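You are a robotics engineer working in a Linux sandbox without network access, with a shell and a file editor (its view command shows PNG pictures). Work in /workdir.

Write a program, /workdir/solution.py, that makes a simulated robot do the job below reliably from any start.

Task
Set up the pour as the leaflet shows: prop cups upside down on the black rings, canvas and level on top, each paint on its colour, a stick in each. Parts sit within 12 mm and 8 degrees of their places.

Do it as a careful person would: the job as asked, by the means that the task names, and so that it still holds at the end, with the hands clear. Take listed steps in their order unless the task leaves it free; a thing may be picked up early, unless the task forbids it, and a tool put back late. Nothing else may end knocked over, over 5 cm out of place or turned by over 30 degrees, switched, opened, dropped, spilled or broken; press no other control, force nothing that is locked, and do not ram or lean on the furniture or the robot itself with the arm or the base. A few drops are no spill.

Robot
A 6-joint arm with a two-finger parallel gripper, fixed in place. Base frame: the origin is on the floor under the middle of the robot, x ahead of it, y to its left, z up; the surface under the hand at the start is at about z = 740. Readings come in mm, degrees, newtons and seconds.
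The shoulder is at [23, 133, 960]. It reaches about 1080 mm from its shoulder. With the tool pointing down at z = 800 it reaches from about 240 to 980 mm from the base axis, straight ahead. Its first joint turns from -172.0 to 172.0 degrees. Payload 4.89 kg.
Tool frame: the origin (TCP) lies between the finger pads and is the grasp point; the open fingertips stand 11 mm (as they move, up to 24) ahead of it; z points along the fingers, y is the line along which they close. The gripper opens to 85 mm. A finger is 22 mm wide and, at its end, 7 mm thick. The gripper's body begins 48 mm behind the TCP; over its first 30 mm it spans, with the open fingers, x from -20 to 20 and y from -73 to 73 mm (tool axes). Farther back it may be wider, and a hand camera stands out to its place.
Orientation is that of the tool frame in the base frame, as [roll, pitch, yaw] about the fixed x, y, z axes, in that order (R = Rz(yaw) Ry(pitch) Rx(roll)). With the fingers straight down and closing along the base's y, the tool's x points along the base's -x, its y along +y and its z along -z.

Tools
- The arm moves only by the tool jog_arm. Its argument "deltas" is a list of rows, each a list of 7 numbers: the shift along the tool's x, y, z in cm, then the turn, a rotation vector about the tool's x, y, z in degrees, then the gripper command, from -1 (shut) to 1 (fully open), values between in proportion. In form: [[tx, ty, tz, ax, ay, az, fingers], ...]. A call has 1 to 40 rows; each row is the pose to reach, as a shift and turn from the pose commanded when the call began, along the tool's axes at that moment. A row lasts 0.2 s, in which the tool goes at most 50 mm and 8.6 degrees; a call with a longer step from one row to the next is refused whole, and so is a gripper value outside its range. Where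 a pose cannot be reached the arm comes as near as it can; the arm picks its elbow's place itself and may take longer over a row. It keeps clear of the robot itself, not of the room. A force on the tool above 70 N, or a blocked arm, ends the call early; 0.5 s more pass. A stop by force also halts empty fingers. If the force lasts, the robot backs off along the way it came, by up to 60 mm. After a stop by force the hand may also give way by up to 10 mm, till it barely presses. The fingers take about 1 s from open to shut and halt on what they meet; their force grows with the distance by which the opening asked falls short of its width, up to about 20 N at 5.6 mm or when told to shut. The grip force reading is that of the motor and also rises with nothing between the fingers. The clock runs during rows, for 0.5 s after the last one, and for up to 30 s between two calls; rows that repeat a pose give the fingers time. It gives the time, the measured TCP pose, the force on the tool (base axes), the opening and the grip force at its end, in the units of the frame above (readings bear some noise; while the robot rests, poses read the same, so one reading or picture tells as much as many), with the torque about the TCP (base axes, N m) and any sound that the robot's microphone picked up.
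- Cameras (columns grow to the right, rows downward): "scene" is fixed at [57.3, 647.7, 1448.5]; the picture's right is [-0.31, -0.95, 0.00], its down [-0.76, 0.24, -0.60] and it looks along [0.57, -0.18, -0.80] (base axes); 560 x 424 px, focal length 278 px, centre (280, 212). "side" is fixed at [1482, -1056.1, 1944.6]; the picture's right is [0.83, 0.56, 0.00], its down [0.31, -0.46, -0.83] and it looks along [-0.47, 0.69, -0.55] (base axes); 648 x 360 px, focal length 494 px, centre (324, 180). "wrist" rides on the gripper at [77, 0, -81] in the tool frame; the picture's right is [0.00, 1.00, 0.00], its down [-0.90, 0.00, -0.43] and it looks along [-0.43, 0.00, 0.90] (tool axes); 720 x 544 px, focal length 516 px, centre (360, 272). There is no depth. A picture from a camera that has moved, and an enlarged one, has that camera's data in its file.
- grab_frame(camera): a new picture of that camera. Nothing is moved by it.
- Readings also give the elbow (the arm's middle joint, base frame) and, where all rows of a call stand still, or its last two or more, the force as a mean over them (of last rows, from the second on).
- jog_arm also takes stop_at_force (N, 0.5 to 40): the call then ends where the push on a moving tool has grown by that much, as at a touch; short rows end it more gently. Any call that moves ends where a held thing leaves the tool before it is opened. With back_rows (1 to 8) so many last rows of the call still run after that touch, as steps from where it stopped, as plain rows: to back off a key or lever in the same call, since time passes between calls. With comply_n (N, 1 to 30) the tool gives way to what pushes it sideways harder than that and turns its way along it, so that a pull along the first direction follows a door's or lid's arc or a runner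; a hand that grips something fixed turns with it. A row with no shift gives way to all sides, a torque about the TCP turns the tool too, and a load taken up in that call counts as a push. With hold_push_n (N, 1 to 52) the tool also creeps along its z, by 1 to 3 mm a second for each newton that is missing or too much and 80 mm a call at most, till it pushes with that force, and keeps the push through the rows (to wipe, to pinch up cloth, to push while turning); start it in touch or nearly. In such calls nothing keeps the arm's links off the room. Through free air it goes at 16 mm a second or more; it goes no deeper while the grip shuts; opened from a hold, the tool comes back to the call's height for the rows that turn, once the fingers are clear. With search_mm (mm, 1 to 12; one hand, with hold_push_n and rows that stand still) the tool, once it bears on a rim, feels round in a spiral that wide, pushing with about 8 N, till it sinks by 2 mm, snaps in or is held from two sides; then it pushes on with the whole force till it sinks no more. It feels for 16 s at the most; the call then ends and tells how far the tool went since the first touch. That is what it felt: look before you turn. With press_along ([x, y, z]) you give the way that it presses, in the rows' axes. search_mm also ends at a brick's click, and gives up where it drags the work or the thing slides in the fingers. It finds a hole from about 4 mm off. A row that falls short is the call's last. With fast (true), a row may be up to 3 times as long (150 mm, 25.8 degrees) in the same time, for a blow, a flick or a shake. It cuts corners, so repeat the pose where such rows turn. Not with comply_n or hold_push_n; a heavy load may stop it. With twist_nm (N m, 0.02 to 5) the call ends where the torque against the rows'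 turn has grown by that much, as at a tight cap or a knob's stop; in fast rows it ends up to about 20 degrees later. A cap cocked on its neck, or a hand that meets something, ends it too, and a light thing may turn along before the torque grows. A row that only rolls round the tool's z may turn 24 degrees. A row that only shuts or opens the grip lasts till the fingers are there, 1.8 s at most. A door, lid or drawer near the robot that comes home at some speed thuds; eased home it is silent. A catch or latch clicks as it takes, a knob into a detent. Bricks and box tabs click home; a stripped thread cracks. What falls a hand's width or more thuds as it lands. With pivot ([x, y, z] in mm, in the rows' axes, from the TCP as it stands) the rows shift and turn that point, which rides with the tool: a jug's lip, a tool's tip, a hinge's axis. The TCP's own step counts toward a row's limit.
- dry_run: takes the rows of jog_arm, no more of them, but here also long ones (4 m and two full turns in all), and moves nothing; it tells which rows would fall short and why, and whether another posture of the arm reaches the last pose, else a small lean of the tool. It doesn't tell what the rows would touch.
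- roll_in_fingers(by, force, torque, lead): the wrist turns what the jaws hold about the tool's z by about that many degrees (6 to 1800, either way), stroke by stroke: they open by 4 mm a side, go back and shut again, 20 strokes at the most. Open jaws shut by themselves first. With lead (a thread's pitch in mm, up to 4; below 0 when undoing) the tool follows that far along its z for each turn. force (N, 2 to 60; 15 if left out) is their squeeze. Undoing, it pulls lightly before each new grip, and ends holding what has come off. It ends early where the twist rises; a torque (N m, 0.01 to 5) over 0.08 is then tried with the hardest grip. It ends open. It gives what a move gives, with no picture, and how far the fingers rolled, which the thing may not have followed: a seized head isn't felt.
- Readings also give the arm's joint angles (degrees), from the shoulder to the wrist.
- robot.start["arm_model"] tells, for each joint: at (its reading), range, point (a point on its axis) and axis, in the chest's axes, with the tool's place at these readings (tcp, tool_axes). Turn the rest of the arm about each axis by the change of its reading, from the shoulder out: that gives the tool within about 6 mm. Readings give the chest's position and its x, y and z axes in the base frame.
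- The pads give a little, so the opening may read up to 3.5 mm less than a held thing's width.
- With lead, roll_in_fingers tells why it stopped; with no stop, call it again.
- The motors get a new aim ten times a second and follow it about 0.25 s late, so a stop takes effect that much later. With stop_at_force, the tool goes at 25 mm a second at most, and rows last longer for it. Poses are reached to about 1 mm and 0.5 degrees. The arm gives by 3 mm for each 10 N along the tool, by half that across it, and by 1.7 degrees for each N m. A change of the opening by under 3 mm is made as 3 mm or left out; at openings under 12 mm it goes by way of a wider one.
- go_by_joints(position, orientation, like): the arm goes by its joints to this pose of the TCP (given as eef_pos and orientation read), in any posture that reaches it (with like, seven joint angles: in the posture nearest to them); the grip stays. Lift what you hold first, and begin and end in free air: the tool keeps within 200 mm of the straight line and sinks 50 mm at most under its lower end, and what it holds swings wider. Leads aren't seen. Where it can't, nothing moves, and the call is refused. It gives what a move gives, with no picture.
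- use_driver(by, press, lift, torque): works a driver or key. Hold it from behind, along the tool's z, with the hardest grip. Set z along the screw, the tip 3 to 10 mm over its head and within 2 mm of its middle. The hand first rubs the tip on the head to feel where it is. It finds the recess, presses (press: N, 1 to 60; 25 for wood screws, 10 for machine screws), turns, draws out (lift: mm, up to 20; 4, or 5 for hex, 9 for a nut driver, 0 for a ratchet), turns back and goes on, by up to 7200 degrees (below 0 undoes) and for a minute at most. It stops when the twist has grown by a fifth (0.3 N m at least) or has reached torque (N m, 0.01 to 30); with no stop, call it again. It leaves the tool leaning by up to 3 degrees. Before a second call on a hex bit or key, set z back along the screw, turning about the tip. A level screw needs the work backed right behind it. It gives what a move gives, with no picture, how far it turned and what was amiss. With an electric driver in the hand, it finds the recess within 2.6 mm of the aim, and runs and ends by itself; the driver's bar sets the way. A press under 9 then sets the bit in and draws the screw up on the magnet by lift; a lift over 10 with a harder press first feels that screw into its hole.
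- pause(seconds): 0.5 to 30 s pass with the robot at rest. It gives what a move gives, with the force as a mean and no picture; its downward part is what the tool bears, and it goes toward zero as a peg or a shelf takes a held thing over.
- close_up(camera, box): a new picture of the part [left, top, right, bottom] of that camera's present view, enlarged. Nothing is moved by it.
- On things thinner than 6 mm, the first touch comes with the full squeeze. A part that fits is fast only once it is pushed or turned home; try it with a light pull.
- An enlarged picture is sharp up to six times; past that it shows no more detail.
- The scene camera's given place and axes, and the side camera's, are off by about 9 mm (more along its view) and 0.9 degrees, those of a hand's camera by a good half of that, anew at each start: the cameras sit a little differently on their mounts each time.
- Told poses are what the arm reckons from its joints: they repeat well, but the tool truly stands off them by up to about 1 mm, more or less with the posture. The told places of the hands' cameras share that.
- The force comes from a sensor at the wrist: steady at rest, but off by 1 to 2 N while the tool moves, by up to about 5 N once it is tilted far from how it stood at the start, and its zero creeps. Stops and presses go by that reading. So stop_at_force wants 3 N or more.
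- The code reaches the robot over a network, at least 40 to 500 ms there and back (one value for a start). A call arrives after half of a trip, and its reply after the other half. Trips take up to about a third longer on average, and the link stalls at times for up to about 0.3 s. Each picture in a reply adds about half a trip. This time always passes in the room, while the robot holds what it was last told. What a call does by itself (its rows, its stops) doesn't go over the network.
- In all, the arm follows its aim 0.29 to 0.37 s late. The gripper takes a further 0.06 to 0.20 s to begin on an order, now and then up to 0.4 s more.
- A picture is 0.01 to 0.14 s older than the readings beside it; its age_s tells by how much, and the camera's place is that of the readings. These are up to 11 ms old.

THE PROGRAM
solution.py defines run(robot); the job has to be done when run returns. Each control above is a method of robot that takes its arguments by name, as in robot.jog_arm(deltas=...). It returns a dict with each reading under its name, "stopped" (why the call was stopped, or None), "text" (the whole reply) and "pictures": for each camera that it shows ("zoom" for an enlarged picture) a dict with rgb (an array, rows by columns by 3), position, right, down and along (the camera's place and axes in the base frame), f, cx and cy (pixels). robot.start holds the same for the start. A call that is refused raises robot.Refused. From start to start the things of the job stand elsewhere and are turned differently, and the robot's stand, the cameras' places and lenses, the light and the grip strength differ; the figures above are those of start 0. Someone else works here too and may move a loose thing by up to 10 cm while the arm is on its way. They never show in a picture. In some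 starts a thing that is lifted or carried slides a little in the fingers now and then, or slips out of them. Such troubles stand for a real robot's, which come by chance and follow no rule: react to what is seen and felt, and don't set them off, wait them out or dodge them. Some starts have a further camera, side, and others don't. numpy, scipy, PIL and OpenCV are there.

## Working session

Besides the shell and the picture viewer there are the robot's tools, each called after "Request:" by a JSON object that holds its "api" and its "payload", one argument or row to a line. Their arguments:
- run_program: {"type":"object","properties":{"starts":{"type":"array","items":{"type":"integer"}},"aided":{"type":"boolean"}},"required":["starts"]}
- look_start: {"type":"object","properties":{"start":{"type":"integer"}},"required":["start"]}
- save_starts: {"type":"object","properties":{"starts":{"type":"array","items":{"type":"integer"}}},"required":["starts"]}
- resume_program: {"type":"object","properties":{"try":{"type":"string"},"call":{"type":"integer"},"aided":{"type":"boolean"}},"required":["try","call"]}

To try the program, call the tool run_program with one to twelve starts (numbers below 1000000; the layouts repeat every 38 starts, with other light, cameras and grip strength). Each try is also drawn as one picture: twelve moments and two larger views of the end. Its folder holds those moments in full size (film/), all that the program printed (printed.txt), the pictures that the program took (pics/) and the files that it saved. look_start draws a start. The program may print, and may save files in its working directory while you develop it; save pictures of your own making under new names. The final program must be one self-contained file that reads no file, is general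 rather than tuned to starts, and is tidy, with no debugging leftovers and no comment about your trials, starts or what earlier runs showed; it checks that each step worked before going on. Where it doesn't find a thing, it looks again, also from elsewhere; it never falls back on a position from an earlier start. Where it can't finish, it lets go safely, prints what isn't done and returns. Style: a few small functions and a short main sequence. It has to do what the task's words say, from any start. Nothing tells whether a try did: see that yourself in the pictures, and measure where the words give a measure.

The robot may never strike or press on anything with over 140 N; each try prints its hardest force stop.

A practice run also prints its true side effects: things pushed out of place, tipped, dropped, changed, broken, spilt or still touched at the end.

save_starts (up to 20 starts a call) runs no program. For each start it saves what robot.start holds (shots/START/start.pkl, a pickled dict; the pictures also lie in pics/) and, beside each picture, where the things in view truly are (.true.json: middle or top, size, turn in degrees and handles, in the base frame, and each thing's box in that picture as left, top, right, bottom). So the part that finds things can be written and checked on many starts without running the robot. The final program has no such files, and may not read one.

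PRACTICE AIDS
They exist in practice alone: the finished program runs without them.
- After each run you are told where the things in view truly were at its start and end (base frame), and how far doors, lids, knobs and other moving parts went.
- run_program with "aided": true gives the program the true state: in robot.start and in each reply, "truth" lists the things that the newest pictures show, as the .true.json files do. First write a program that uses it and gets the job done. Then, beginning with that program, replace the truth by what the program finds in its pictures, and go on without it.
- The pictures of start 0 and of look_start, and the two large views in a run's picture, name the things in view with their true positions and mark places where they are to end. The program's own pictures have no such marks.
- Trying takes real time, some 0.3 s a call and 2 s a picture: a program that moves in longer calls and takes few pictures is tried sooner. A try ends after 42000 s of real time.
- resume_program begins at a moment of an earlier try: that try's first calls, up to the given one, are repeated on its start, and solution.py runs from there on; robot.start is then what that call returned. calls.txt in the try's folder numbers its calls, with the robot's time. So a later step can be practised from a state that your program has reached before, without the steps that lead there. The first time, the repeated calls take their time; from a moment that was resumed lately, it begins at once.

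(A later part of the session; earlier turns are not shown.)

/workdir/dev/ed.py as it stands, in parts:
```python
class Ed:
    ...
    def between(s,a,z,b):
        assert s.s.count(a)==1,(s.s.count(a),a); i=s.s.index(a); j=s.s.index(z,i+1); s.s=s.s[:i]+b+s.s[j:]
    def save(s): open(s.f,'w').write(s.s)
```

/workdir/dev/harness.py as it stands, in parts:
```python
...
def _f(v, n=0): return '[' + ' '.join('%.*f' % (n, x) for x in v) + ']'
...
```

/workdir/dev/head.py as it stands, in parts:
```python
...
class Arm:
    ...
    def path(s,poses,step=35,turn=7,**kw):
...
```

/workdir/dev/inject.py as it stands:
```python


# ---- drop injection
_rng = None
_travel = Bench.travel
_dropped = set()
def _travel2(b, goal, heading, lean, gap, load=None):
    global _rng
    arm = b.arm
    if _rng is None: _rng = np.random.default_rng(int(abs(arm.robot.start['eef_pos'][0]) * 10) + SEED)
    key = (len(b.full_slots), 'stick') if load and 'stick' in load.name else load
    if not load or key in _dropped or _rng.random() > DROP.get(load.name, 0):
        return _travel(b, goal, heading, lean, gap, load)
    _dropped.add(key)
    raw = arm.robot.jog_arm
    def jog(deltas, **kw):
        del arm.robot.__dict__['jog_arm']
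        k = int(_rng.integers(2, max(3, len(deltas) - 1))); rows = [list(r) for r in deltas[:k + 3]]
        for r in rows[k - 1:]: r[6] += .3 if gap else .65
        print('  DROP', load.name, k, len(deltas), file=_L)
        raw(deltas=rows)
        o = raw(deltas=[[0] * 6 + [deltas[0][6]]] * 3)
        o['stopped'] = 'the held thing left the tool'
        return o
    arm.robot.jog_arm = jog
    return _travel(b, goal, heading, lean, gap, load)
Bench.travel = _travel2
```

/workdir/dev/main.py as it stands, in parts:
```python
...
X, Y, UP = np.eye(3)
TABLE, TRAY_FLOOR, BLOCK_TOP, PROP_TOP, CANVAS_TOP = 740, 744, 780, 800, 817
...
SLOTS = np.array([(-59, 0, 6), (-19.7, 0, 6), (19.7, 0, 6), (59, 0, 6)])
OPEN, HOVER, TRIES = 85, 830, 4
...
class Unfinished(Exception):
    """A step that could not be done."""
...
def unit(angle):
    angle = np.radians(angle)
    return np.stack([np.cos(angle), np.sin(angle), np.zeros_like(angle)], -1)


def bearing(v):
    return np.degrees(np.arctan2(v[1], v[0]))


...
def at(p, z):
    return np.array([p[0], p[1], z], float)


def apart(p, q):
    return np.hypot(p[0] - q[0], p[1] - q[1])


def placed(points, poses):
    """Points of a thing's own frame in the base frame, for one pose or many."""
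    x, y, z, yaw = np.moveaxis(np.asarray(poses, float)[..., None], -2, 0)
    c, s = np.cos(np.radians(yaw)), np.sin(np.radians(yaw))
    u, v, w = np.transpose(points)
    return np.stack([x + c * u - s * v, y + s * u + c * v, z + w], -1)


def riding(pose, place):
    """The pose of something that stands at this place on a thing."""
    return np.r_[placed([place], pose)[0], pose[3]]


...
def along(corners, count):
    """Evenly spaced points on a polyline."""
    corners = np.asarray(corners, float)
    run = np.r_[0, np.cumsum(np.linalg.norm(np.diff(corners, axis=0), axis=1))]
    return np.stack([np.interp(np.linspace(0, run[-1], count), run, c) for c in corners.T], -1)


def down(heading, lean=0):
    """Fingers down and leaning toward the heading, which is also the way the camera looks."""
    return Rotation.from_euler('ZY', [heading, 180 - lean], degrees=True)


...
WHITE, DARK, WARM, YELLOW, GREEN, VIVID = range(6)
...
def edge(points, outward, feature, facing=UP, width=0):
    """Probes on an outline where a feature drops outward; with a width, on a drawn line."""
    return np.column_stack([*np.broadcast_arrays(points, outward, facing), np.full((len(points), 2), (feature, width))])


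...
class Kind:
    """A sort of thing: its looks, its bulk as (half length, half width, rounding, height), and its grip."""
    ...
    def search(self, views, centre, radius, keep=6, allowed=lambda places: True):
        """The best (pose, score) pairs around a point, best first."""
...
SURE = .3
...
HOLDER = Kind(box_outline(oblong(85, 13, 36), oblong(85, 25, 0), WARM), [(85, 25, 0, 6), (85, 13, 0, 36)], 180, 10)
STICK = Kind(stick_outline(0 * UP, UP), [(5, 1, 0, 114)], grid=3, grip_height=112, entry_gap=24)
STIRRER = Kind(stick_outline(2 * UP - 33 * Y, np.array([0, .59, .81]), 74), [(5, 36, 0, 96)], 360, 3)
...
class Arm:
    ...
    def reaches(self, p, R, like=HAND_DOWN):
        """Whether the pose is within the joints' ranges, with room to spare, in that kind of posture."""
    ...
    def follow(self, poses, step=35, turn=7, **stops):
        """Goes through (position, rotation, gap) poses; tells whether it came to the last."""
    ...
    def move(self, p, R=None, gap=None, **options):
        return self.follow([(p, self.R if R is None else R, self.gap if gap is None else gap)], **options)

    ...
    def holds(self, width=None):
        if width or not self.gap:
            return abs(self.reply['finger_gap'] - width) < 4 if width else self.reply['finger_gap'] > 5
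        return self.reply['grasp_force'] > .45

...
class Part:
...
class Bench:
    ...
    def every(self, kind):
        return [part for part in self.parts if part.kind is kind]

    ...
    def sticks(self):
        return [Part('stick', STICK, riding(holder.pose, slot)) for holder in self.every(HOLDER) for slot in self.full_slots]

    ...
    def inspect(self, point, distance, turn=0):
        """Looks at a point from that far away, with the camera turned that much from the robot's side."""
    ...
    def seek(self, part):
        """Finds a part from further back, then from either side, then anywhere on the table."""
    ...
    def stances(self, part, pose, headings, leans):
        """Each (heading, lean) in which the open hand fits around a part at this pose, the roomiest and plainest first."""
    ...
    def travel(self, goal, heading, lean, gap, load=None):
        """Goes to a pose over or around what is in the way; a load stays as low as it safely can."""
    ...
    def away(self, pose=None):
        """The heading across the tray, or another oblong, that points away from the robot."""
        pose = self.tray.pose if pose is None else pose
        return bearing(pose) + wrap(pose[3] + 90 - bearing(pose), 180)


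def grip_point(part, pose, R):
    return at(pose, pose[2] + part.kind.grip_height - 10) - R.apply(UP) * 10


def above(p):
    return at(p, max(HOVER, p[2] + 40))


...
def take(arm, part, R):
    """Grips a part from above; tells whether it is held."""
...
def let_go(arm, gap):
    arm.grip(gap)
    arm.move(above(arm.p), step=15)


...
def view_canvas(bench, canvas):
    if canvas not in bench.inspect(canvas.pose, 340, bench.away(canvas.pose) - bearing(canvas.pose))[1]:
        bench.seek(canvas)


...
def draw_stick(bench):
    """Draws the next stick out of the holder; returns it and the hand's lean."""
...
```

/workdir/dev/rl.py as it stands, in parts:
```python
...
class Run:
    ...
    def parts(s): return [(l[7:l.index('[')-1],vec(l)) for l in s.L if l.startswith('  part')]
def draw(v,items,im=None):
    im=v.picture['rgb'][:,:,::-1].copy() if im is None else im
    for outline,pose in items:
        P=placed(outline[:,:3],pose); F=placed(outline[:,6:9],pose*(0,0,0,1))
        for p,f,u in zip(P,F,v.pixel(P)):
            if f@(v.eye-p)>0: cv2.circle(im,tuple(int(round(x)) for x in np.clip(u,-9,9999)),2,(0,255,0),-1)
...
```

```bash
cd /workdir; python - <<'E'
import sys; sys.path.insert(0,'/workdir/dev'); from ed import Ed
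rep=Ed()
rep('''def paint_outline():''','''def stick_ends(pitch):
    """The ends of a stick that rises along y at this pitch."""
    axis = np.roll(unit(pitch), 1)
    return UP - 57 * axis * Y + np.outer([0, 114], axis)


def fallen_outline(pitch):
    foot, top = stick_ends(pitch)
    line, across, axis = along([foot, top], 11)[1:-1], X * np.linspace(-1, 1, 3)[:, None], (top - foot) / 114
    return np.r_[edge(line, X, WARM, width=5), edge(line, -X, WARM, width=5),
                 edge(foot + across, -axis, WARM), edge(top + across, axis, WARM)]


def paint_outline():''')
rep('''LEAFLET = Kind(''','''FALLEN = {pitch: Kind(fallen_outline(pitch), symmetry=360) for pitch in (0, 6, 13, 21, 30, 38, 46, 54, 62, 70, 80)}
LEAFLET = Kind(''')
rep('def heights(self, margin, without=None):','def heights(self, margin, *without):')
rep('if part is not without else ()','if part not in without else ()')
rep('top = self.heights(margin, part)','top = self.heights(margin, part, self.tray)')
rep('''    def heights(self''','''    def face(self, part):
        """Looks squarely at an oblong part, or else seeks it; returns the view."""
        for _ in range(TRIES):
            view, seen = self.inspect(part.pose, 340, self.away(part.pose) - bearing(part.pose))
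            if part in seen:
                return view
            self.seek(part)
        raise Unfinished(f'the {part.name} cannot be made out')

    def heights(self''')
rep.between('def view_canvas(','def slide_canvas','')
rep.s=rep.s.replace('view_canvas(bench, canvas)','bench.face(canvas)')
rep.between('def draw_stick(','# ---------------------------------------------------------------- the job','''def draw_stick(bench):
    """Draws the next stick out of the holder; returns it and the hand's lean against it, if it is held."""
    arm, holder = bench.arm, bench.every(HOLDER)[0]
    bench.full_slots.sort(key=lambda slot: apart(riding(holder.pose, slot), bench.tray.pose))
    stick, heading = bench.sticks()[0], bench.away(holder.pose)
    lean = next((lean for lean in range(8, 41, 4) if arm.reaches(at(stick.pose, 925), down(heading, lean))), 40)
    p = above(grip_point(stick, stick.pose, down(heading, lean)))
    bench.travel(p, heading, lean, 50)
    arm.move(p)
    stick.pose, score = STICK.search([bench.look()[0]], stick.pose, 9, 1)[0]
    if score > SURE and take(arm, stick, arm.R) and arm.holds(10) and arm.move(arm.p + UP * 45, step=10):
        stick.pose[2] += 45
        del bench.full_slots[0]
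        return stick, lean


def count_sticks(bench):
    holder = bench.every(HOLDER)[0]
    view = bench.face(holder)
    bench.full_slots = [slot for slot in SLOTS if STICK.search([view], riding(holder.pose, slot), 6, 1)[0][1] > SURE]


def find_fallen_stick(bench, places):
    """The two ends of a stick near one of these places that is neither in the holder nor set in a cup."""
    tops = ([stick.pose[:3] + 114 * UP for stick in bench.sticks()]
            + [placed(stick_ends(54), stick.pose)[1] for stick in bench.every(STIRRER)])
    for place in places:
        views = [bench.inspect(at(place, TABLE), 380, turn)[0] for turn in (70, 0, -70)]
        found = [(score, placed(stick_ends(pitch), pose)) for pitch, kind in FALLEN.items()
                 for pose, score in kind.search(views, at(place, TABLE + 2), 140, 4)]
        for score, ends in sorted(found, key=lambda pair: -pair[0]):
            if score > .48 and all(np.linalg.norm(ends[1] - top) > 22 for top in tops):
                return ends
    raise Unfinished('a stick that fell cannot be found')


def pinches(bench, ends):
    """Each way to pinch a fallen stick near an end, so that a hand leaning by at most 52 degrees holds it upright."""
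    for length, (foot, top) in product((104, 84), (ends[::1], ends[::-1])):
        axis = (top - foot) / 114
        spot, slant = foot + axis * length, np.degrees(np.arccos(axis[2]))
        leans = [lean for lean in range(-48, 41, 8) if 0 <= lean + slant <= 52]
        grip = Part('stick', STICK, np.r_[at(spot, max(spot[2], 763)) - 102 * UP, 0])
        for heading, lean in islice(bench.stances(grip, grip.pose, [bearing(axis)], leans), 1):
            yield foot, at(spot, max(spot[2], 754)) - 10 * down(heading, lean).apply(UP), heading, lean, slant


def pick_up_stick(bench, ends, choice):
    """Pinches a fallen stick; returns it and the hand's lean against it."""
    arm, ways = bench.arm, list(pinches(bench, ends))
    if not ways:
        raise Unfinished('a stick that fell is out of reach')
    foot, p, heading, lean, slant = ways[choice % len(ways)]
    bench.travel(above(p), heading, lean, STICK.entry_gap)
    arm.move(above(p))
    if arm.move(p + 16 * UP, step=10, stop_at_force=5):
        arm.move(p, step=1.5, stop_at_force=4)
        arm.grip(0)
        return Part('stick', STICK, np.r_[foot, 0]), lean + slant


def stand_stick(bench, stick, lean, cup):
    """Lowers the held stick into a cup and leans it on the rim; tells whether it is seen there."""
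    arm, heading, across = bench.arm, bench.away(), unit(bench.tray.pose[3] + 90)
    foot, sense = arm.R.inv().apply(stick.pose[:3] - arm.p), np.sign(across @ unit(heading))

    def holding(rise, tilt):
        R = down(heading, min(lean - sense * tilt, 56))
        return cup.pose[:3] + UP * (3 + rise) - 11 * across - R.apply(foot), R, 0

    if not bench.travel(holding(68, 0)[0], heading, lean, 0, stick):
        return False
    arm.follow([holding(68, 0), holding(14, 0)], 15)
    arm.follow([holding(14 - 2 * k, 5 * k) for k in range(1, 5)])
    arm.follow([holding(0, 20)], 1, stop_at_force=3)
    arm.grip(30)
    arm.move(arm.p + UP * 40, gap=60, step=15)
    expected = riding(np.r_[cup.pose[:3], bench.tray.pose[3]], 22 * Y)
    for look in (bench.look, partial(bench.inspect, cup.pose, 330)):
        pose, score = STIRRER.search([look()[0]], expected, 12)[0]
        if score > SURE:
            bench.parts.append(Part('stick', STIRRER, pose, False))
            return True
    return False


def add_stick(bench, cup):
    """Gets a stick into the cup: a fallen one if there is any, else the next from the holder."""
    places, picks = [cup.pose, bench.every(HOLDER)[0].pose], count()
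    for _ in range(TRIES + 2):
        if len(bench.full_slots) + len(bench.every(STIRRER)) < len(SLOTS):
            held = pick_up_stick(bench, find_fallen_stick(bench, places), next(picks))
        else:
            held = draw_stick(bench)
        if held and stand_stick(bench, *held, cup):
            return
        places.insert(0, bench.arm.p)
        let_go(bench.arm, STICK.entry_gap)
        count_sticks(bench)
    raise Unfinished('a stick does not stay in its cup')


def add_sticks(bench, cups):
    for cup in cups:
        add_stick(bench, cup)


''')
rep('''                if arm.follow(poses) or load and not arm.holds():
                    return
                break
''','''                arrived = arm.follow(poses)
                if arrived or load and not arm.holds():
                    return arrived
                break
''')
rep('from functools import cache\nfrom itertools import product','from functools import cache, partial\nfrom itertools import count, islice, product')
rep.save()
E
sed -i "s/key = (len(b.full_slots), 'stick')/key = (len(b.every(STIRRER)), 'stick')/" dev/inject.py
cat > /tmp/x.py <<'E'
SEED=0; DROP={'stick':1}
def set_props(bench): pass
def lay_canvas(bench): pass
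def slide_canvas(bench): pass
_pa=put_all
def put_all(bench,jobs,z=TRAY_FLOOR):
    if z==TRAY_FLOOR: _pa(bench,jobs,z)
_ff=find_fallen_stick
def find_fallen_stick(bench,places):
    e=_ff(bench,places); print('  FALLEN',_f(e[0]),_f(e[1]),'mid',_f(e.mean(0)),'ways',[(int(w[2]),w[3],int(w[4])) for w in pinches(bench,e)],file=_L); return e
_as=add_stick
def add_stick(bench,cup):
    try: _as(bench,cup); print('  RESULT ok',file=_L)
    except Unfinished as e: print('  RESULT',e,file=_L); raise
E
cat dev/main.py dev/harness.py dev/inject.py /tmp/x.py > solution.py; python -c "import solution"
```

```text
(no output)
```

Request:
{"api": "run_program", "payload": {
  "starts": [125,126,128,130],
  "aided": true
}}

```text
start 125: the program ran to its end; ended at 972 s after 353 calls; force stops 0; side effects: none; picture: runs/029_start125/film.png
truly, at the start (base frame, mm): marked pouring tray middle [496.0, 520.0, 746.0], turned -43.0 degrees; empty prop cup middle [373.0, 781.0, 768.0], turned -36.0 degrees; empty prop cup middle [282.0, 873.0, 768.0], turned -33.0 degrees; empty prop cup middle [536.0, 788.0, 768.0], turned -64.0 degrees; empty prop cup middle [430.0, 866.0, 768.0], turned -75.0 degrees; oblong blank canvas middle [242.0, 699.0, 788.0], turned -38.0 degrees; pocket level middle [619.0, 708.0, 754.0], turned -171.0 degrees; pink banded cup middle [958.0, 401.0, 768.0], turned -39.0 degrees; blue banded cup middle [859.0, 129.0, 768.0], turned 113.0 degrees; purple banded cup middle [701.0, 194.0, 768.0], turned 91.0 degrees; teal banded cup middle [765.0, 354.0, 768.0], turned 33.0 degrees
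truly, at the end (base frame, mm): marked pouring tray middle [496.0, 520.0, 746.0], turned -43.0 degrees; empty prop cup middle [373.0, 781.0, 768.0], turned -36.0 degrees; empty prop cup middle [282.0, 873.0, 768.0], turned -33.0 degrees; empty prop cup middle [536.0, 788.0, 768.0], turned -64.0 degrees; empty prop cup middle [430.0, 866.0, 768.0], turned -75.0 degrees; oblong blank canvas middle [242.0, 699.0, 788.0], turned -38.0 degrees; pocket level middle [619.0, 708.0, 754.0], turned -171.0 degrees; pink banded cup middle [593.0, 498.0, 772.0], turned 5.0 degrees; short stir stick middle [669.0, 550.0, 741.0], turned 134.0 degrees; blue banded cup middle [653.0, 443.0, 772.0], turned 101.0 degrees; short stir stick middle [799.0, 484.0, 803.0], turned -32.0 degrees; purple banded cup middle [523.0, 424.0, 772.0], turned 107.0 degrees; short stir stick middle [833.0, 463.0, 803.0], turned -29.0 degrees; teal banded cup middle [582.0, 368.0, 772.0], turned 7.0 degrees; short stir stick middle [867.0, 442.0, 803.0], turned -33.0 degrees; stick holder middle [815.0, 474.0, 758.0], turned -32.0 degrees
Not done: a stick does not stay in its cup

start 126: the program ran to its end; ended at 544 s after 234 calls; force stops 0; side effects: none; picture: runs/029_start126/film.png
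truly, at the start (base frame, mm): marked pouring tray middle [508.0, 417.0, 746.0], turned -42.0 degrees; empty prop cup middle [517.0, 700.0, 768.0], turned -35.0 degrees; empty prop cup middle [300.0, 778.0, 768.0], turned -61.0 degrees; empty prop cup middle [462.0, 792.0, 768.0], turned -13.0 degrees; empty prop cup middle [390.0, 733.0, 768.0], turned -23.0 degrees; oblong blank canvas middle [277.0, 571.0, 788.0], turned -47.0 degrees; pocket level middle [778.0, 454.0, 754.0], turned 11.0 degrees; pink banded cup middle [725.0, 135.0, 768.0], turned 1.0 degrees; short stir stick middle [814.0, 319.0, 803.0], turned -51.0 degrees; blue banded cup middle [759.0, 240.0, 768.0], turned 160.0 degrees; short stir stick middle [839.0, 288.0, 803.0], turned -51.0 degrees; purple banded cup middle [941.0, 319.0, 768.0], turned 109.0 degrees; short stir stick middle [862.0, 259.0, 803.0], turned 129.0 degrees; teal banded cup middle [823.0, 173.0, 768.0], turned -17.0 degrees; short stir stick middle [887.0, 228.0, 803.0], turned 129.0 degrees
truly, at the end (base frame, mm): marked pouring tray middle [508.0, 417.0, 746.0], turned -42.0 degrees; empty prop cup middle [517.0, 700.0, 768.0], turned -35.0 degrees; empty prop cup middle [300.0, 778.0, 768.0], turned -61.0 degrees; empty prop cup middle [462.0, 792.0, 768.0], turned -13.0 degrees; empty prop cup middle [390.0, 733.0, 768.0], turned -23.0 degrees; oblong blank canvas middle [277.0, 571.0, 788.0], turned -47.0 degrees; pocket level middle [778.0, 454.0, 754.0], turned 11.0 degrees; pink banded cup middle [605.0, 398.0, 772.0], turned 32.0 degrees; short stir stick middle [546.0, 335.0, 795.0], turned -129.0 degrees; blue banded cup middle [665.0, 346.0, 772.0], turned 145.0 degrees; short stir stick middle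 [604.0, 284.0, 795.0], turned -128.0 degrees; purple banded cup middle [535.0, 320.0, 772.0], turned 139.0 degrees; short stir stick middle [618.0, 411.0, 794.0], turned 48.0 degrees; teal banded cup middle [595.0, 269.0, 772.0], turned -31.0 degrees; short stir stick middle [650.0, 296.0, 778.0], turned -149.0 degrees; stick holder middle [852.0, 272.0, 758.0], turned -51.0 degrees
Not done: a stick that fell is out of reach

start 128: the program ran to its end; ended at 1100 s after 378 calls; force stops 0; side effects: none; picture: runs/029_start128/film.png
truly, at the start (base frame, mm): marked pouring tray middle [432.0, 453.0, 746.0], turned 128.0 degrees; empty prop cup middle [303.0, 706.0, 768.0], turned -39.0 degrees; empty prop cup middle [241.0, 768.0, 768.0], turned -58.0 degrees; empty prop cup middle [445.0, 741.0, 768.0], turned -32.0 degrees; empty prop cup middle [348.0, 830.0, 768.0], turned -63.0 degrees; oblong blank canvas middle [188.0, 635.0, 788.0], turned -46.0 degrees; pocket level middle [784.0, 361.0, 754.0], turned -70.0 degrees; pink banded cup middle [680.0, 46.0, 768.0], turned -123.0 degrees; short stir stick middle [661.0, 297.0, 803.0], turned -47.0 degrees; blue banded cup middle [613.0, 219.0, 768.0], turned 20.0 degrees; short stir stick middle [688.0, 268.0, 803.0], turned -47.0 degrees; purple banded cup middle [763.0, 117.0, 768.0], turned 78.0 degrees; short stir stick middle [714.0, 241.0, 803.0], turned 133.0 degrees; teal banded cup middle [966.0, 267.0, 768.0], turned -33.0 degrees; short stir stick middle [741.0, 212.0, 803.0], turned 133.0 degrees; stick holder middle [701.0, 255.0, 758.0], turned -47.0 degrees
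truly, at the end (base frame, mm): marked pouring tray middle [433.0, 453.0, 746.0], turned 128.0 degrees; empty prop cup middle [303.0, 706.0, 768.0], turned -39.0 degrees; empty prop cup middle [241.0, 768.0, 768.0], turned -58.0 degrees; empty prop cup middle [445.0, 741.0, 768.0], turned -32.0 degrees; empty prop cup middle [348.0, 830.0, 768.0], turned -63.0 degrees; oblong blank canvas middle [188.0, 635.0, 788.0], turned -46.0 degrees; pocket level middle [784.0, 361.0, 754.0], turned -70.0 degrees; pink banded cup middle [340.0, 489.0, 772.0], turned -61.0 degrees; short stir stick middle [412.0, 546.0, 797.0], turned 40.0 degrees; blue banded cup middle [289.0, 551.0, 772.0], turned 127.0 degrees; short stir stick middle [569.0, 496.0, 745.0], turned 126.0 degrees; purple banded cup middle [424.0, 555.0, 772.0], turned 123.0 degrees; short stir stick middle [718.0, 237.0, 803.0], turned -48.0 degrees; teal banded cup middle [368.0, 615.0, 772.0], turned 62.0 degrees; short stir stick middle [745.0, 208.0, 803.0], turned -48.0 degrees; stick holder middle [703.0, 253.0, 758.0], turned -47.0 degrees
Not done: a stick does not stay in its cup

start 130: the program ran to its end; ended at 460 s after 224 calls; force stops 0; side effects: none; picture: runs/029_start130/film.png
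truly, at the start (base frame, mm): marked pouring tray middle [362.0, 437.0, 746.0], turned -38.0 degrees; empty prop cup middle [239.0, 696.0, 768.0], turned -42.0 degrees; empty prop cup middle [160.0, 774.0, 768.0], turned -48.0 degrees; empty prop cup middle [303.0, 776.0, 768.0], turned -39.0 degrees; empty prop cup middle [217.0, 869.0, 768.0], turned -17.0 degrees; oblong blank canvas middle [52.0, 663.0, 788.0], turned -61.0 degrees; pocket level middle [727.0, 431.0, 754.0], turned 110.0 degrees; pink banded cup middle [862.0, 198.0, 768.0], turned -109.0 degrees; blue banded cup middle [705.0, 30.0, 768.0], turned -157.0 degrees; purple banded cup middle [561.0, 184.0, 768.0], turned -71.0 degrees; teal banded cup middle [666.0, 233.0, 768.0], turned -156.0 degrees
truly, at the end (base frame, mm): marked pouring tray middle [362.0, 437.0, 746.0], turned -38.0 degrees; empty prop cup middle [239.0, 696.0, 768.0], turned -42.0 degrees; empty prop cup middle [160.0, 774.0, 768.0], turned -48.0 degrees; empty prop cup middle [303.0, 776.0, 768.0], turned -39.0 degrees; empty prop cup middle [217.0, 869.0, 768.0], turned -17.0 degrees; oblong blank canvas middle [52.0, 663.0, 788.0], turned -61.0 degrees; pocket level middle [727.0, 431.0, 754.0], turned 110.0 degrees; pink banded cup middle [462.0, 427.0, 772.0], turned -78.0 degrees; short stir stick middle [403.0, 353.0, 795.0], turned -123.0 degrees; blue banded cup middle [524.0, 377.0, 772.0], turned -157.0 degrees; short stir stick middle [463.0, 280.0, 795.0], turned -80.0 degrees; purple banded cup middle [394.0, 337.0, 772.0], turned -54.0 degrees; short stir stick middle [727.0, 306.0, 803.0], turned -38.0 degrees; teal banded cup middle [459.0, 297.0, 772.0], turned -175.0 degrees; short stir stick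 middle [758.0, 281.0, 803.0], turned -38.0 degrees; stick holder middle [711.0, 319.0, 758.0], turned -39.0 degrees
Not done: a stick does not stay in its cup
```

```bash
cd /workdir; for d in runs/029*; do echo $d; grep -E "DROP|FALLEN|RESULT|pick_up_stick/grip|HEARD|stand_stick/travel" $d/log.txt | grep -v pau0 | cut -c1-175 | sed 's/add_stick\///; s/F \[[^]]*\]//; s/STOP:.*left the.*/LEFT/'; done
```

```text
runs/029_start125
  DROP stick 6 19
  FALLEN [708 508 743] [628 589 743] mid [668 549 743] ways [(134, -40, 90), (134, -40, 90), (-45, -40, 90)]
145 t350 jog1 add_stick/pick_up_stick/grip [631 587 770] [180 -40 -45]  g0.0/26.9  
  FALLEN [628 589 743] [708 508 743] mid [668 548 743] ways [(134, -40, 90), (-45, -40, 90), (134, -40, 90)]
182 t452 jog1 add_stick/pick_up_stick/grip [692 524 777] [180 -40 134]  g0.0/26.6  
  FALLEN [628 589 743] [708 508 743] mid [668 548 743] ways [(134, -40, 90), (-45, -40, 90), (134, -40, 90)]
226 t587 jog1 add_stick/pick_up_stick/grip [645 572 770] [180 -40 -46]  g0.0/26.3  
  FALLEN [628 589 743] [709 508 743] mid [668 548 743] ways [(135, -40, 90), (-44, -40, 90), (135, -40, 90)]
276 t747 jog1 add_stick/pick_up_stick/grip [631 586 771] [-180 -40 -45]  g0.0/26.3  
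  FALLEN [628 589 743] [709 508 743] mid [668 549 743] ways [(134, -40, 90), (-45, -40, 90), (134, -40, 90)]
331 t927 jog1 add_stick/pick_up_stick/grip [693 525 771] [-180 -40 135]  g0.0/23.9  
  RESULT a stick does not stay in its cup
runs/029_start126
  DROP stick 7 20
  FALLEN [642 194 743] [731 265 743] mid [687 229 743] ways [(38, -40, 90), (-141, -40, 90), (38, -40, 90), (-141, -40, 90)]
124 t318 jog1 add_stick/pick_up_stick/grip [728 262 766] [180 -40 -142]  g10.1/31.9  
  RESULT ok
  DROP stick 11 19
  FALLEN [604 322 743] [703 266 755] mid [654 294 749] ways [(-29, -40, 84), (-29, -40, 84)]
163 t404 jog1 add_stick/pick_up_stick/grip [700 268 766] [180 -40 150]  g10.1/32.3  
  RESULT ok
  DROP stick 2 21
  RESULT ok
  DROP stick 17 19
  FALLEN [687 319 743] [611 272 813] mid [649 295 778] ways []
  RESULT a stick that fell is out of reach
runs/029_start128
  DROP stick 14 24
  FALLEN [529 448 743] [452 531 755] mid [490 489 749] ways [(-47, -48, 95), (-47, -48, 95)]
128 t345 jog1 add_stick/pick_up_stick/grip [527 450 768] [180 -48 133]  g2.0/14.8  
  RESULT ok
  DROP stick 13 31
  FALLEN [602 450 743] [536 543 743] mid [569 497 743] ways [(125, -40, 90), (-54, -40, 90), (125, -40, 90), (-54, -40, 90)]
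170 t449 jog1 add_stick/pick_up_stick/grip [538 541 778] [-180 -40 -54]  g0.0/16.6  
  FALLEN [536 543 743] [602 450 743] mid [569 497 743] ways [(-54, -40, 90), (125, -40, 90), (-54, -40, 90), (125, -40, 90)]
208 t563 jog1 add_stick/pick_up_stick/grip [538 540 777] [180 -40 -54]  g0.0/16.3  
  FALLEN [536 543 743] [602 450 743] mid [569 496 743] ways [(-54, -40, 90), (125, -40, 90), (-54, -40, 90), (125, -40, 90)]
251 t695 jog1 add_stick/pick_up_stick/grip [588 469 777] [-180 -40 126]  g0.0/16.0  
  FALLEN [536 543 743] [602 450 743] mid [569 496 743] ways [(-54, -40, 90), (125, -40, 90), (-54, -40, 90), (125, -40, 90)]
301 t864 jog1 add_stick/pick_up_stick/grip [550 524 777] [-180 -40 -54]  g0.0/17.0  
  FALLEN [536 543 743] [602 451 743] mid [569 497 743] ways [(-54, -40, 90), (125, -40, 90), (-54, -40, 90), (125, -40, 90)]
356 t1050 jog1 add_stick/pick_up_stick/grip [600 454 777] [180 -40 126]  g0.0/17.5  
  RESULT a stick does not stay in its cup
runs/029_start130
  DROP stick 7 20
  FALLEN [503 227 743] [588 303 743] mid [546 265 743] ways [(42, -40, 90), (-137, -40, 90), (42, -40, 90), (-137, -48, 90)]
124 t306 jog1 add_stick/pick_up_stick/grip [585 301 766] [-180 -40 -138]  g10.1/44.2  
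  RESULT ok
  DROP stick 16 18
  RESULT a stick does not stay in its cup
```

```bash
cd /workdir && wc -l dev/main.py && sed -n 1,330p dev/main.py
```

```text
954 dev/main.py
"""Sets up the pour: props, canvas, level, paints and sticks, found and checked with the wrist camera.

Lengths are in mm and angles in degrees. A thing's pose is (x, y, z of its underside, yaw).
"""
from dataclasses import dataclass
from functools import cache, partial
from itertools import count, islice, product

import cv2
import numpy as np
from scipy.optimize import least_squares, linear_sum_assignment
from scipy.spatial.transform import Rotation

X, Y, UP = np.eye(3)
TABLE, TRAY_FLOOR, BLOCK_TOP, PROP_TOP, CANVAS_TOP = 740, 744, 780, 800, 817
RINGS = np.array([(-1.5, -57, 0), (-1.5, 57, 0), (-167.5, 57, 0), (-167.5, -57, 0)])
SPOTS = np.array([(85.5, -52, 0), (165.5, -52, 0), (85.5, 52, 0), (165.5, 52, 0)])
SLOTS = np.array([(-59, 0, 6), (-19.7, 0, 6), (19.7, 0, 6), (59, 0, 6)])
OPEN, HOVER, TRIES = 85, 830, 4
HAND_DOWN = np.array([45., -3, 0, 96, 93, 90, -10])
HAND_LEVEL = np.array([42., -8, 0, 124, 17, -80, -90])


class Unfinished(Exception):
    """A step that could not be done."""


# ---------------------------------------------------------------- geometry

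def unit(angle):
    angle = np.radians(angle)
    return np.stack([np.cos(angle), np.sin(angle), np.zeros_like(angle)], -1)


def bearing(v):
    return np.degrees(np.arctan2(v[1], v[0]))


def wrap(angle, period=360):
    return (angle + period / 2) % period - period / 2


def at(p, z):
    return np.array([p[0], p[1], z], float)


def apart(p, q):
    return np.hypot(p[0] - q[0], p[1] - q[1])


def placed(points, poses):
    """Points of a thing's own frame in the base frame, for one pose or many."""
    x, y, z, yaw = np.moveaxis(np.asarray(poses, float)[..., None], -2, 0)
    c, s = np.cos(np.radians(yaw)), np.sin(np.radians(yaw))
    u, v, w = np.transpose(points)
    return np.stack([x + c * u - s * v, y + s * u + c * v, z + w], -1)


def riding(pose, place):
    """The pose of something that stands at this place on a thing."""
    return np.r_[placed([place], pose)[0], pose[3]]


def within(points, pose, half_length, half_width, margin=0):
    offset = np.asarray(points)[..., :2] - pose[:2]
    u, v = abs(offset @ unit(pose[3])[:2]) - half_length, abs(offset @ unit(pose[3] + 90)[:2]) - half_width
    return np.hypot(np.maximum(u, 0), np.maximum(v, 0)) <= margin


def along(corners, count):
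    """Evenly spaced points on a polyline."""
    corners = np.asarray(corners, float)
    run = np.r_[0, np.cumsum(np.linalg.norm(np.diff(corners, axis=0), axis=1))]
    return np.stack([np.interp(np.linspace(0, run[-1], count), run, c) for c in corners.T], -1)


def down(heading, lean=0):
    """Fingers down and leaning toward the heading, which is also the way the camera looks."""
    return Rotation.from_euler('ZY', [heading, 180 - lean], degrees=True)


def fingertip(gap):
    return 24.3 - .95 * (57 - np.sqrt(57 ** 2 - (gap / 2 - 5) ** 2))


def hand_shape(gap):
    """Points on the fingers, the body and the camera, in the tool frame."""
    tip, y = fingertip(gap), gap / 2
    pad = along([(y, tip), (y + 8, tip), (y + 13, tip - 8), (y + 14, tip - 34)], 6)
    knuckle = along([(y + 14, tip - 34), (y + 31, tip - 45), (64 + gap / 9, tip - 97)], 6)
    body = along([(-53, -120), (-53, -85), (-19, -85), (-19, -48), (19, -48), (19, -100), (65, -92), (87, -82), (99, -102)], 28)
    return np.array([(x * w, s * y, z) for w, side in ((11, pad), (19, knuckle)) for y, z in side
                     for x in (-1, 0, 1) for s in (-1, 1)]
                    + [(x, y, z) for x, z in body for y in (-16, 0, 16)] + list(circle(42, -100)[0]))


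# ---------------------------------------------------------------- seeing

WHITE, DARK, WARM, YELLOW, GREEN, VIVID = range(6)


def ramp(value, zero, one):
    return np.clip((value - zero) / (one - zero), 0, 1)


class View:
    """A wrist picture as maps of colour features, with the fingers blanked out."""

    def __init__(self, picture, gap, mount):
        self.picture, self.centre = picture, np.array([picture['cx'], picture['cy']])
        self.set_mount(mount)
        rgb = cv2.GaussianBlur(picture['rgb'].astype(np.float32), (0, 0), .8)
        grey = rgb[(rgb.min(2) > np.maximum(.75 * rgb.max(2), 30)) & (rgb.max(2) < 245)]
        rgb /= np.median(grey / grey.mean(1, keepdims=True), 0)
        hue, low, high = cv2.cvtColor(rgb, cv2.COLOR_RGB2HSV)[..., 0], rgb.min(2), rgb.max(2)
        strength, light = (high - low) / (high + 12), np.log(low + 12)
        colours = [ramp(abs(wrap(hue - middle)), spread + 8, spread) * ramp(strength, least, least + .35)
                   for middle, spread, least in ((36, 14, .08), (47, 4, .35), (90, 25, .12), (265, 85, .15))]
        self.maps = np.stack([light / .25, -light / .3, *colours, *unit(hue).T[:2].transpose(0, 2, 1) * (high - low)])
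        row, column = np.indices(hue.shape)
        outward = abs(column - self.centre[0]) - 1.55 * gap
        self.maps[:, (row > 335) & (outward > 35 + .4 * np.maximum(row - 440, 0)) & (outward < row - 230)] = np.nan
        self.maps[:, [0, -1]] = self.maps[:, :, [0, -1]] = np.nan

    def set_mount(self, mount):
        """Corrects the told camera pose by a shift and a turn in the camera's own axes."""
        axes = np.array([self.picture[name] for name in ('right', 'down', 'along')])
        self.eye = self.picture['position'] + mount[:3] @ axes
        self.axes = Rotation.from_rotvec(mount[3:], degrees=True).as_matrix() @ axes

    def pixel(self, points):
        local = (points - self.eye) @ self.axes.T
        return self.centre + self.picture['f'] * local[..., :2] / np.maximum(local[..., 2:], 1)

    def sample(self, points, feature):
        pixel = np.clip(self.pixel(points), 0, np.array(self.maps.shape[:0:-1]) - 1).astype(int)
        return self.maps[feature, pixel[..., 1], pixel[..., 0]]

    def shows(self, points):
        return np.isfinite(self.sample(points, WHITE))


def edge(points, outward, feature, facing=UP, width=0):
    """Probes on an outline where a feature drops outward; with a width, on a drawn line."""
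    return np.column_stack([*np.broadcast_arrays(points, outward, facing), np.full((len(points), 2), (feature, width))])


def circle(radius, z, count=24):
    outward = unit(np.arange(count) * 360 / count)
    return outward * radius + UP * z, outward


def oblong(half_length, half_width, z, count=8):
    t, one = (np.arange(count) * 2 + 1) / count - 1, np.ones(count)
    half = np.r_[np.c_[t, one, one], np.c_[one, t, one]] * (half_length, half_width, z)
    return np.r_[half, half * (-1, -1, 1)], np.repeat([Y, X, -Y, -X], count, 0)


def box_outline(top, bottom, feature):
    """The far edges of a box's top and the near edges of its bottom."""
    return np.r_[edge(*top, feature, -top[1]), edge(*bottom, feature, bottom[1])]


def band_edge(radius, z, sense, taper, feature):
    points, outward = circle(radius, z)
    return edge(points, sense * (UP + taper * outward), feature, outward - taper * UP)


def stick_outline(foot, axis, bare=70):
    line = foot + axis * np.linspace(bare, 106, 6)[:, None]
    end = foot + axis * 114 + X * np.linspace(-1.5, 1.5, 4)[:, None]
    return np.r_[edge(line + 5 * X, X, WARM), edge(line - 5 * X, -X, WARM), edge(end, axis, WARM)]


def stick_ends(pitch):
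    """The ends of a stick that rises along y at this pitch."""
    axis = np.roll(unit(pitch), 1)
    return UP - 57 * axis * Y + np.outer([0, 114], axis)


def fallen_outline(pitch):
    foot, top = stick_ends(pitch)
    line, across, axis = along([foot, top], 11)[1:-1], X * np.linspace(-1, 1, 3)[:, None], (top - foot) / 114
    return np.r_[edge(line, X, WARM, width=5), edge(line, -X, WARM, width=5),
                 edge(foot + across, -axis, WARM), edge(top + across, axis, WARM)]


def paint_outline():
    (surface, outward), (mouth, _) = circle(23.7, 42.5), circle(26, 56)
    return np.r_[edge(surface, outward + UP, DARK, .15 * UP - outward), edge(mouth, outward, DARK, outward),
                 band_edge(26, 44.8, 1, .15, VIVID), edge(*circle(29, 55, 12), WHITE)]


def leaflet_outline():
    slope, t = np.array([0, .34, .94]), np.linspace(0, 1, 12)[:, None]
    sides = [edge(side * 210 - 96 * Y + slope * t * 150, side, WHITE, np.cross(X, slope)) for side in (X, -X)]
    return np.vstack([edge(X * (400 * t - 200) - 96 * Y, -slope, WHITE, np.cross(X, slope)), *sides])


def shifted(outline, places):
    return np.vstack([outline + np.r_[place, np.zeros(8)] for place in places])


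def tipped(outline, angle, height):
    """A cup's outline tipped about its middle, which comes to that height."""
    turn = Rotation.from_euler('Y', angle, degrees=True)
    points, outward, facing, rest = np.split(outline, [3, 6, 9], 1)
    return np.c_[turn.apply(points - 28 * UP) + height * UP, turn.apply(outward), turn.apply(facing), rest]


def match(outline, views, poses, blur):
    """How well the views show the outline at each pose, from 0 to 1."""
    points, outward, facing, feature, width = np.split(outline, [3, 6, 9, 10], 1)
    inner, outer = placed(points - outward * blur * (width == 0), poses), placed(points + outward * (blur + width), poses)
    facing, feature = placed(facing, poses * (0, 0, 0, 1)), feature.ravel().astype(int)
    total, count = 0, len(outline) / 4
    for view in views:
        drop = np.clip(view.sample(inner, feature) - view.sample(outer, feature), -1, 1)
        seen = np.isfinite(drop) & (np.einsum('...k,...k', facing, view.eye - inner) > 0)
        total, count = total + np.where(seen, drop, 0).sum(-1), count + seen.sum(-1)
    return total / count


@dataclass(eq=False)
class Kind:
    """A sort of thing: its looks, its bulk as (half length, half width, rounding, height), and its grip."""
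    outline: np.ndarray
    solids: tuple = ()
    symmetry: int = 0
    grid: float = 6
    grip_height: float = 0
    entry_gap: float = 0
    grip_gap: float = 0

    def refine(self, views, pose, blur):
        size, steps = np.hypot(*self.outline[:, :2].T).max(), np.linspace(-1, 1, 5)
        nearby = np.stack(np.meshgrid(steps, steps, 0, steps * 57 / size if self.symmetry else 0), -1).reshape(-1, 4)
        while blur > .5:
            scores = match(self.outline, views, pose + nearby * blur, max(blur, 1.2))
            pose = pose + np.average(nearby, 0, np.exp(150 * (scores - scores.max()))) * blur
            blur *= .65
        return pose, match(self.outline, views, pose, 2)

    def search(self, views, centre, radius, keep=6, allowed=lambda places: True):
        """The best (pose, score) pairs around a point, best first."""
        size, steps = np.hypot(*self.outline[:, :2].T).max(), np.arange(-radius, radius + 1, self.grid)
        places = np.stack(np.meshgrid(steps, steps, 0), -1).reshape(-1, 3)
        places = places[(np.hypot(*places[:, :2].T) <= radius) & allowed(places + centre[:3])] + centre[:3]
        yaws = np.arange(0, self.symmetry, 75 * self.grid / size) if self.symmetry else np.r_[centre, 0][3:4]
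        sparse = self.outline[::max(1, len(self.outline) // 24)]
        scores = np.array([match(sparse, views, np.c_[places, np.full(len(places), yaw)], .8 * self.grid) for yaw in yaws])
        found = []
        for _ in range(keep if len(places) else 0):
            j, i = np.unravel_index(scores.argmax(), scores.shape)
            found.append(self.refine(views, np.r_[places[i], yaws[j]], self.grid))
            scores[np.ix_(abs(wrap(yaws - yaws[j])) < 25, apart(places.T, places[i]) < 3 * self.grid)] = -1
        return sorted(found, key=lambda pair: -pair[1])


SURE = .3
SPOT = Kind(edge(*circle(27.5, 0, 23), VIVID), grid=2)
RING = Kind(np.vstack([edge(circle(31, 0)[0], side * circle(31, 0)[1], DARK, width=2) for side in (1, -1)]), grid=2)
PALETTE = Kind(shifted(SPOT.outline[::2], SPOTS - SPOTS.mean(0)), symmetry=180, grid=12)
TRAY = Kind(np.r_[shifted(SPOT.outline[::2], SPOTS), shifted(RING.outline[::5], RINGS)], [(210, 120, 0, 8)], 360, 10)
PROP = Kind(np.r_[band_edge(20.7, 45, 1, -.15, WARM), band_edge(26, 11.2, -1, -.15, WARM)], [(0, 0, 29, 25), (0, 0, 24, 56)],
            grip_height=39, entry_gap=68, grip_gap=44.5)
PAINT = Kind(paint_outline(), [(0, 0, 29, 56)], grip_height=50, entry_gap=68, grip_gap=47.5)
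LEVEL = Kind(np.r_[box_outline(oblong(50, 9, 28), oblong(50, 9, 0), YELLOW), edge(*oblong(16, 5.5, 28, 5), GREEN)],
             [(50, 9, 0, 28)], 180, 8, grip_height=38, entry_gap=32)
CANVAS = Kind(box_outline(oblong(101.5, 76, 17, 11), oblong(101.5, 76, 0, 11), WHITE), [(101.5, 76, 0, 17)], 180, 14)
BLOCK = Kind(None, [(35, 68, 0, 40)])
HOLDER = Kind(box_outline(oblong(85, 13, 36), oblong(85, 25, 0), WARM), [(85, 25, 0, 6), (85, 13, 0, 36)], 180, 10)
STICK = Kind(stick_outline(0 * UP, UP), [(5, 1, 0, 114)], grid=3, grip_height=112, entry_gap=24)
STIRRER = Kind(stick_outline(2 * UP - 33 * Y, np.array([0, .59, .81]), 74), [(5, 36, 0, 96)], 360, 3)
PERCHED = {kind: [Kind(tipped(kind.outline, angle, 31), symmetry=360) for angle in (10, 15, 20)] for kind in (PROP, PAINT)}
FALLEN = {pitch: Kind(fallen_outline(pitch), symmetry=360) for pitch in (0, 6, 13, 21, 30, 38, 46, 54, 62, 70, 80)}
LEAFLET = Kind(leaflet_outline(), [(210, 96 - .36 * z, 0, z + 38) for z in range(0, 265, 38)], 360, 16)


def mean_hue(views, points):
    return bearing([np.nansum([view.sample(points, channel) for view in views]) for channel in (-2, -1)])


def mark_sightings(views, tray):
    """(view, index, pixel) for each ring and spot that a view shows near its place on the tray."""
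    sightings = []
    for view, (i, place) in product(views, enumerate(placed(np.r_[RINGS, SPOTS], tray))):
        if view.shows(place + circle(34, 0)[0]).all():
            pose, score = (RING if i < len(RINGS) else SPOT).search([view], place, 24, 1)[0]
            if score > .55:
                sightings.append((view, i, view.pixel(pose[:3])))
    return sightings


def calibrate(views, tray):
    """The camera's mounting error and the tray's pose, from the marks as seen from several sides."""
    sightings = mark_sightings(views, tray)
    if len(sightings) < 12:
        raise Unfinished("the tray's marks cannot be made out")

    def errors(guess):
        for view in views:
            view.set_mount(guess[:6])
        marks = placed(np.r_[RINGS, SPOTS], np.insert(guess[6:], 2, TRAY_FLOOR))
        return np.concatenate([view.pixel(marks[i]) - pixel for view, i, pixel in sightings]
                              + [guess[:6] / (20, 20, 30, 2, 2, 2)])

    best = least_squares(errors, np.r_[np.zeros(6), np.delete(tray, 2)], loss='soft_l1', f_scale=.5).x
    return best[:6], np.insert(best[6:], 2, TRAY_FLOOR)


# ---------------------------------------------------------------- moving

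class Arm:
    """Moves in the base frame, and knows what it can reach."""

    def __init__(self, robot):
        self.robot, self.gap = robot, OPEN
        self.model = {name: np.array(value) for name, value in robot.start['arm_model'].items()}
        self.note(robot.start)

    def note(self, reply):
        self.reply, self.p = reply, np.array(reply['eef_pos'])
        self.R = Rotation.from_euler('xyz', reply['orientation'], degrees=True)

    def forward(self, joints):
        """The tool's position and axes at these joint angles, and each joint's point and axis."""
        model, turn, shift, points, axes = self.model, np.eye(3), np.array(self.robot.start['chest position']), [], []
        turns = Rotation.from_rotvec(model['axis'] * (joints - model['at'])[:, None], degrees=True).as_matrix()
        for point, axis, own in zip(model['point'], model['axis'], turns):
```

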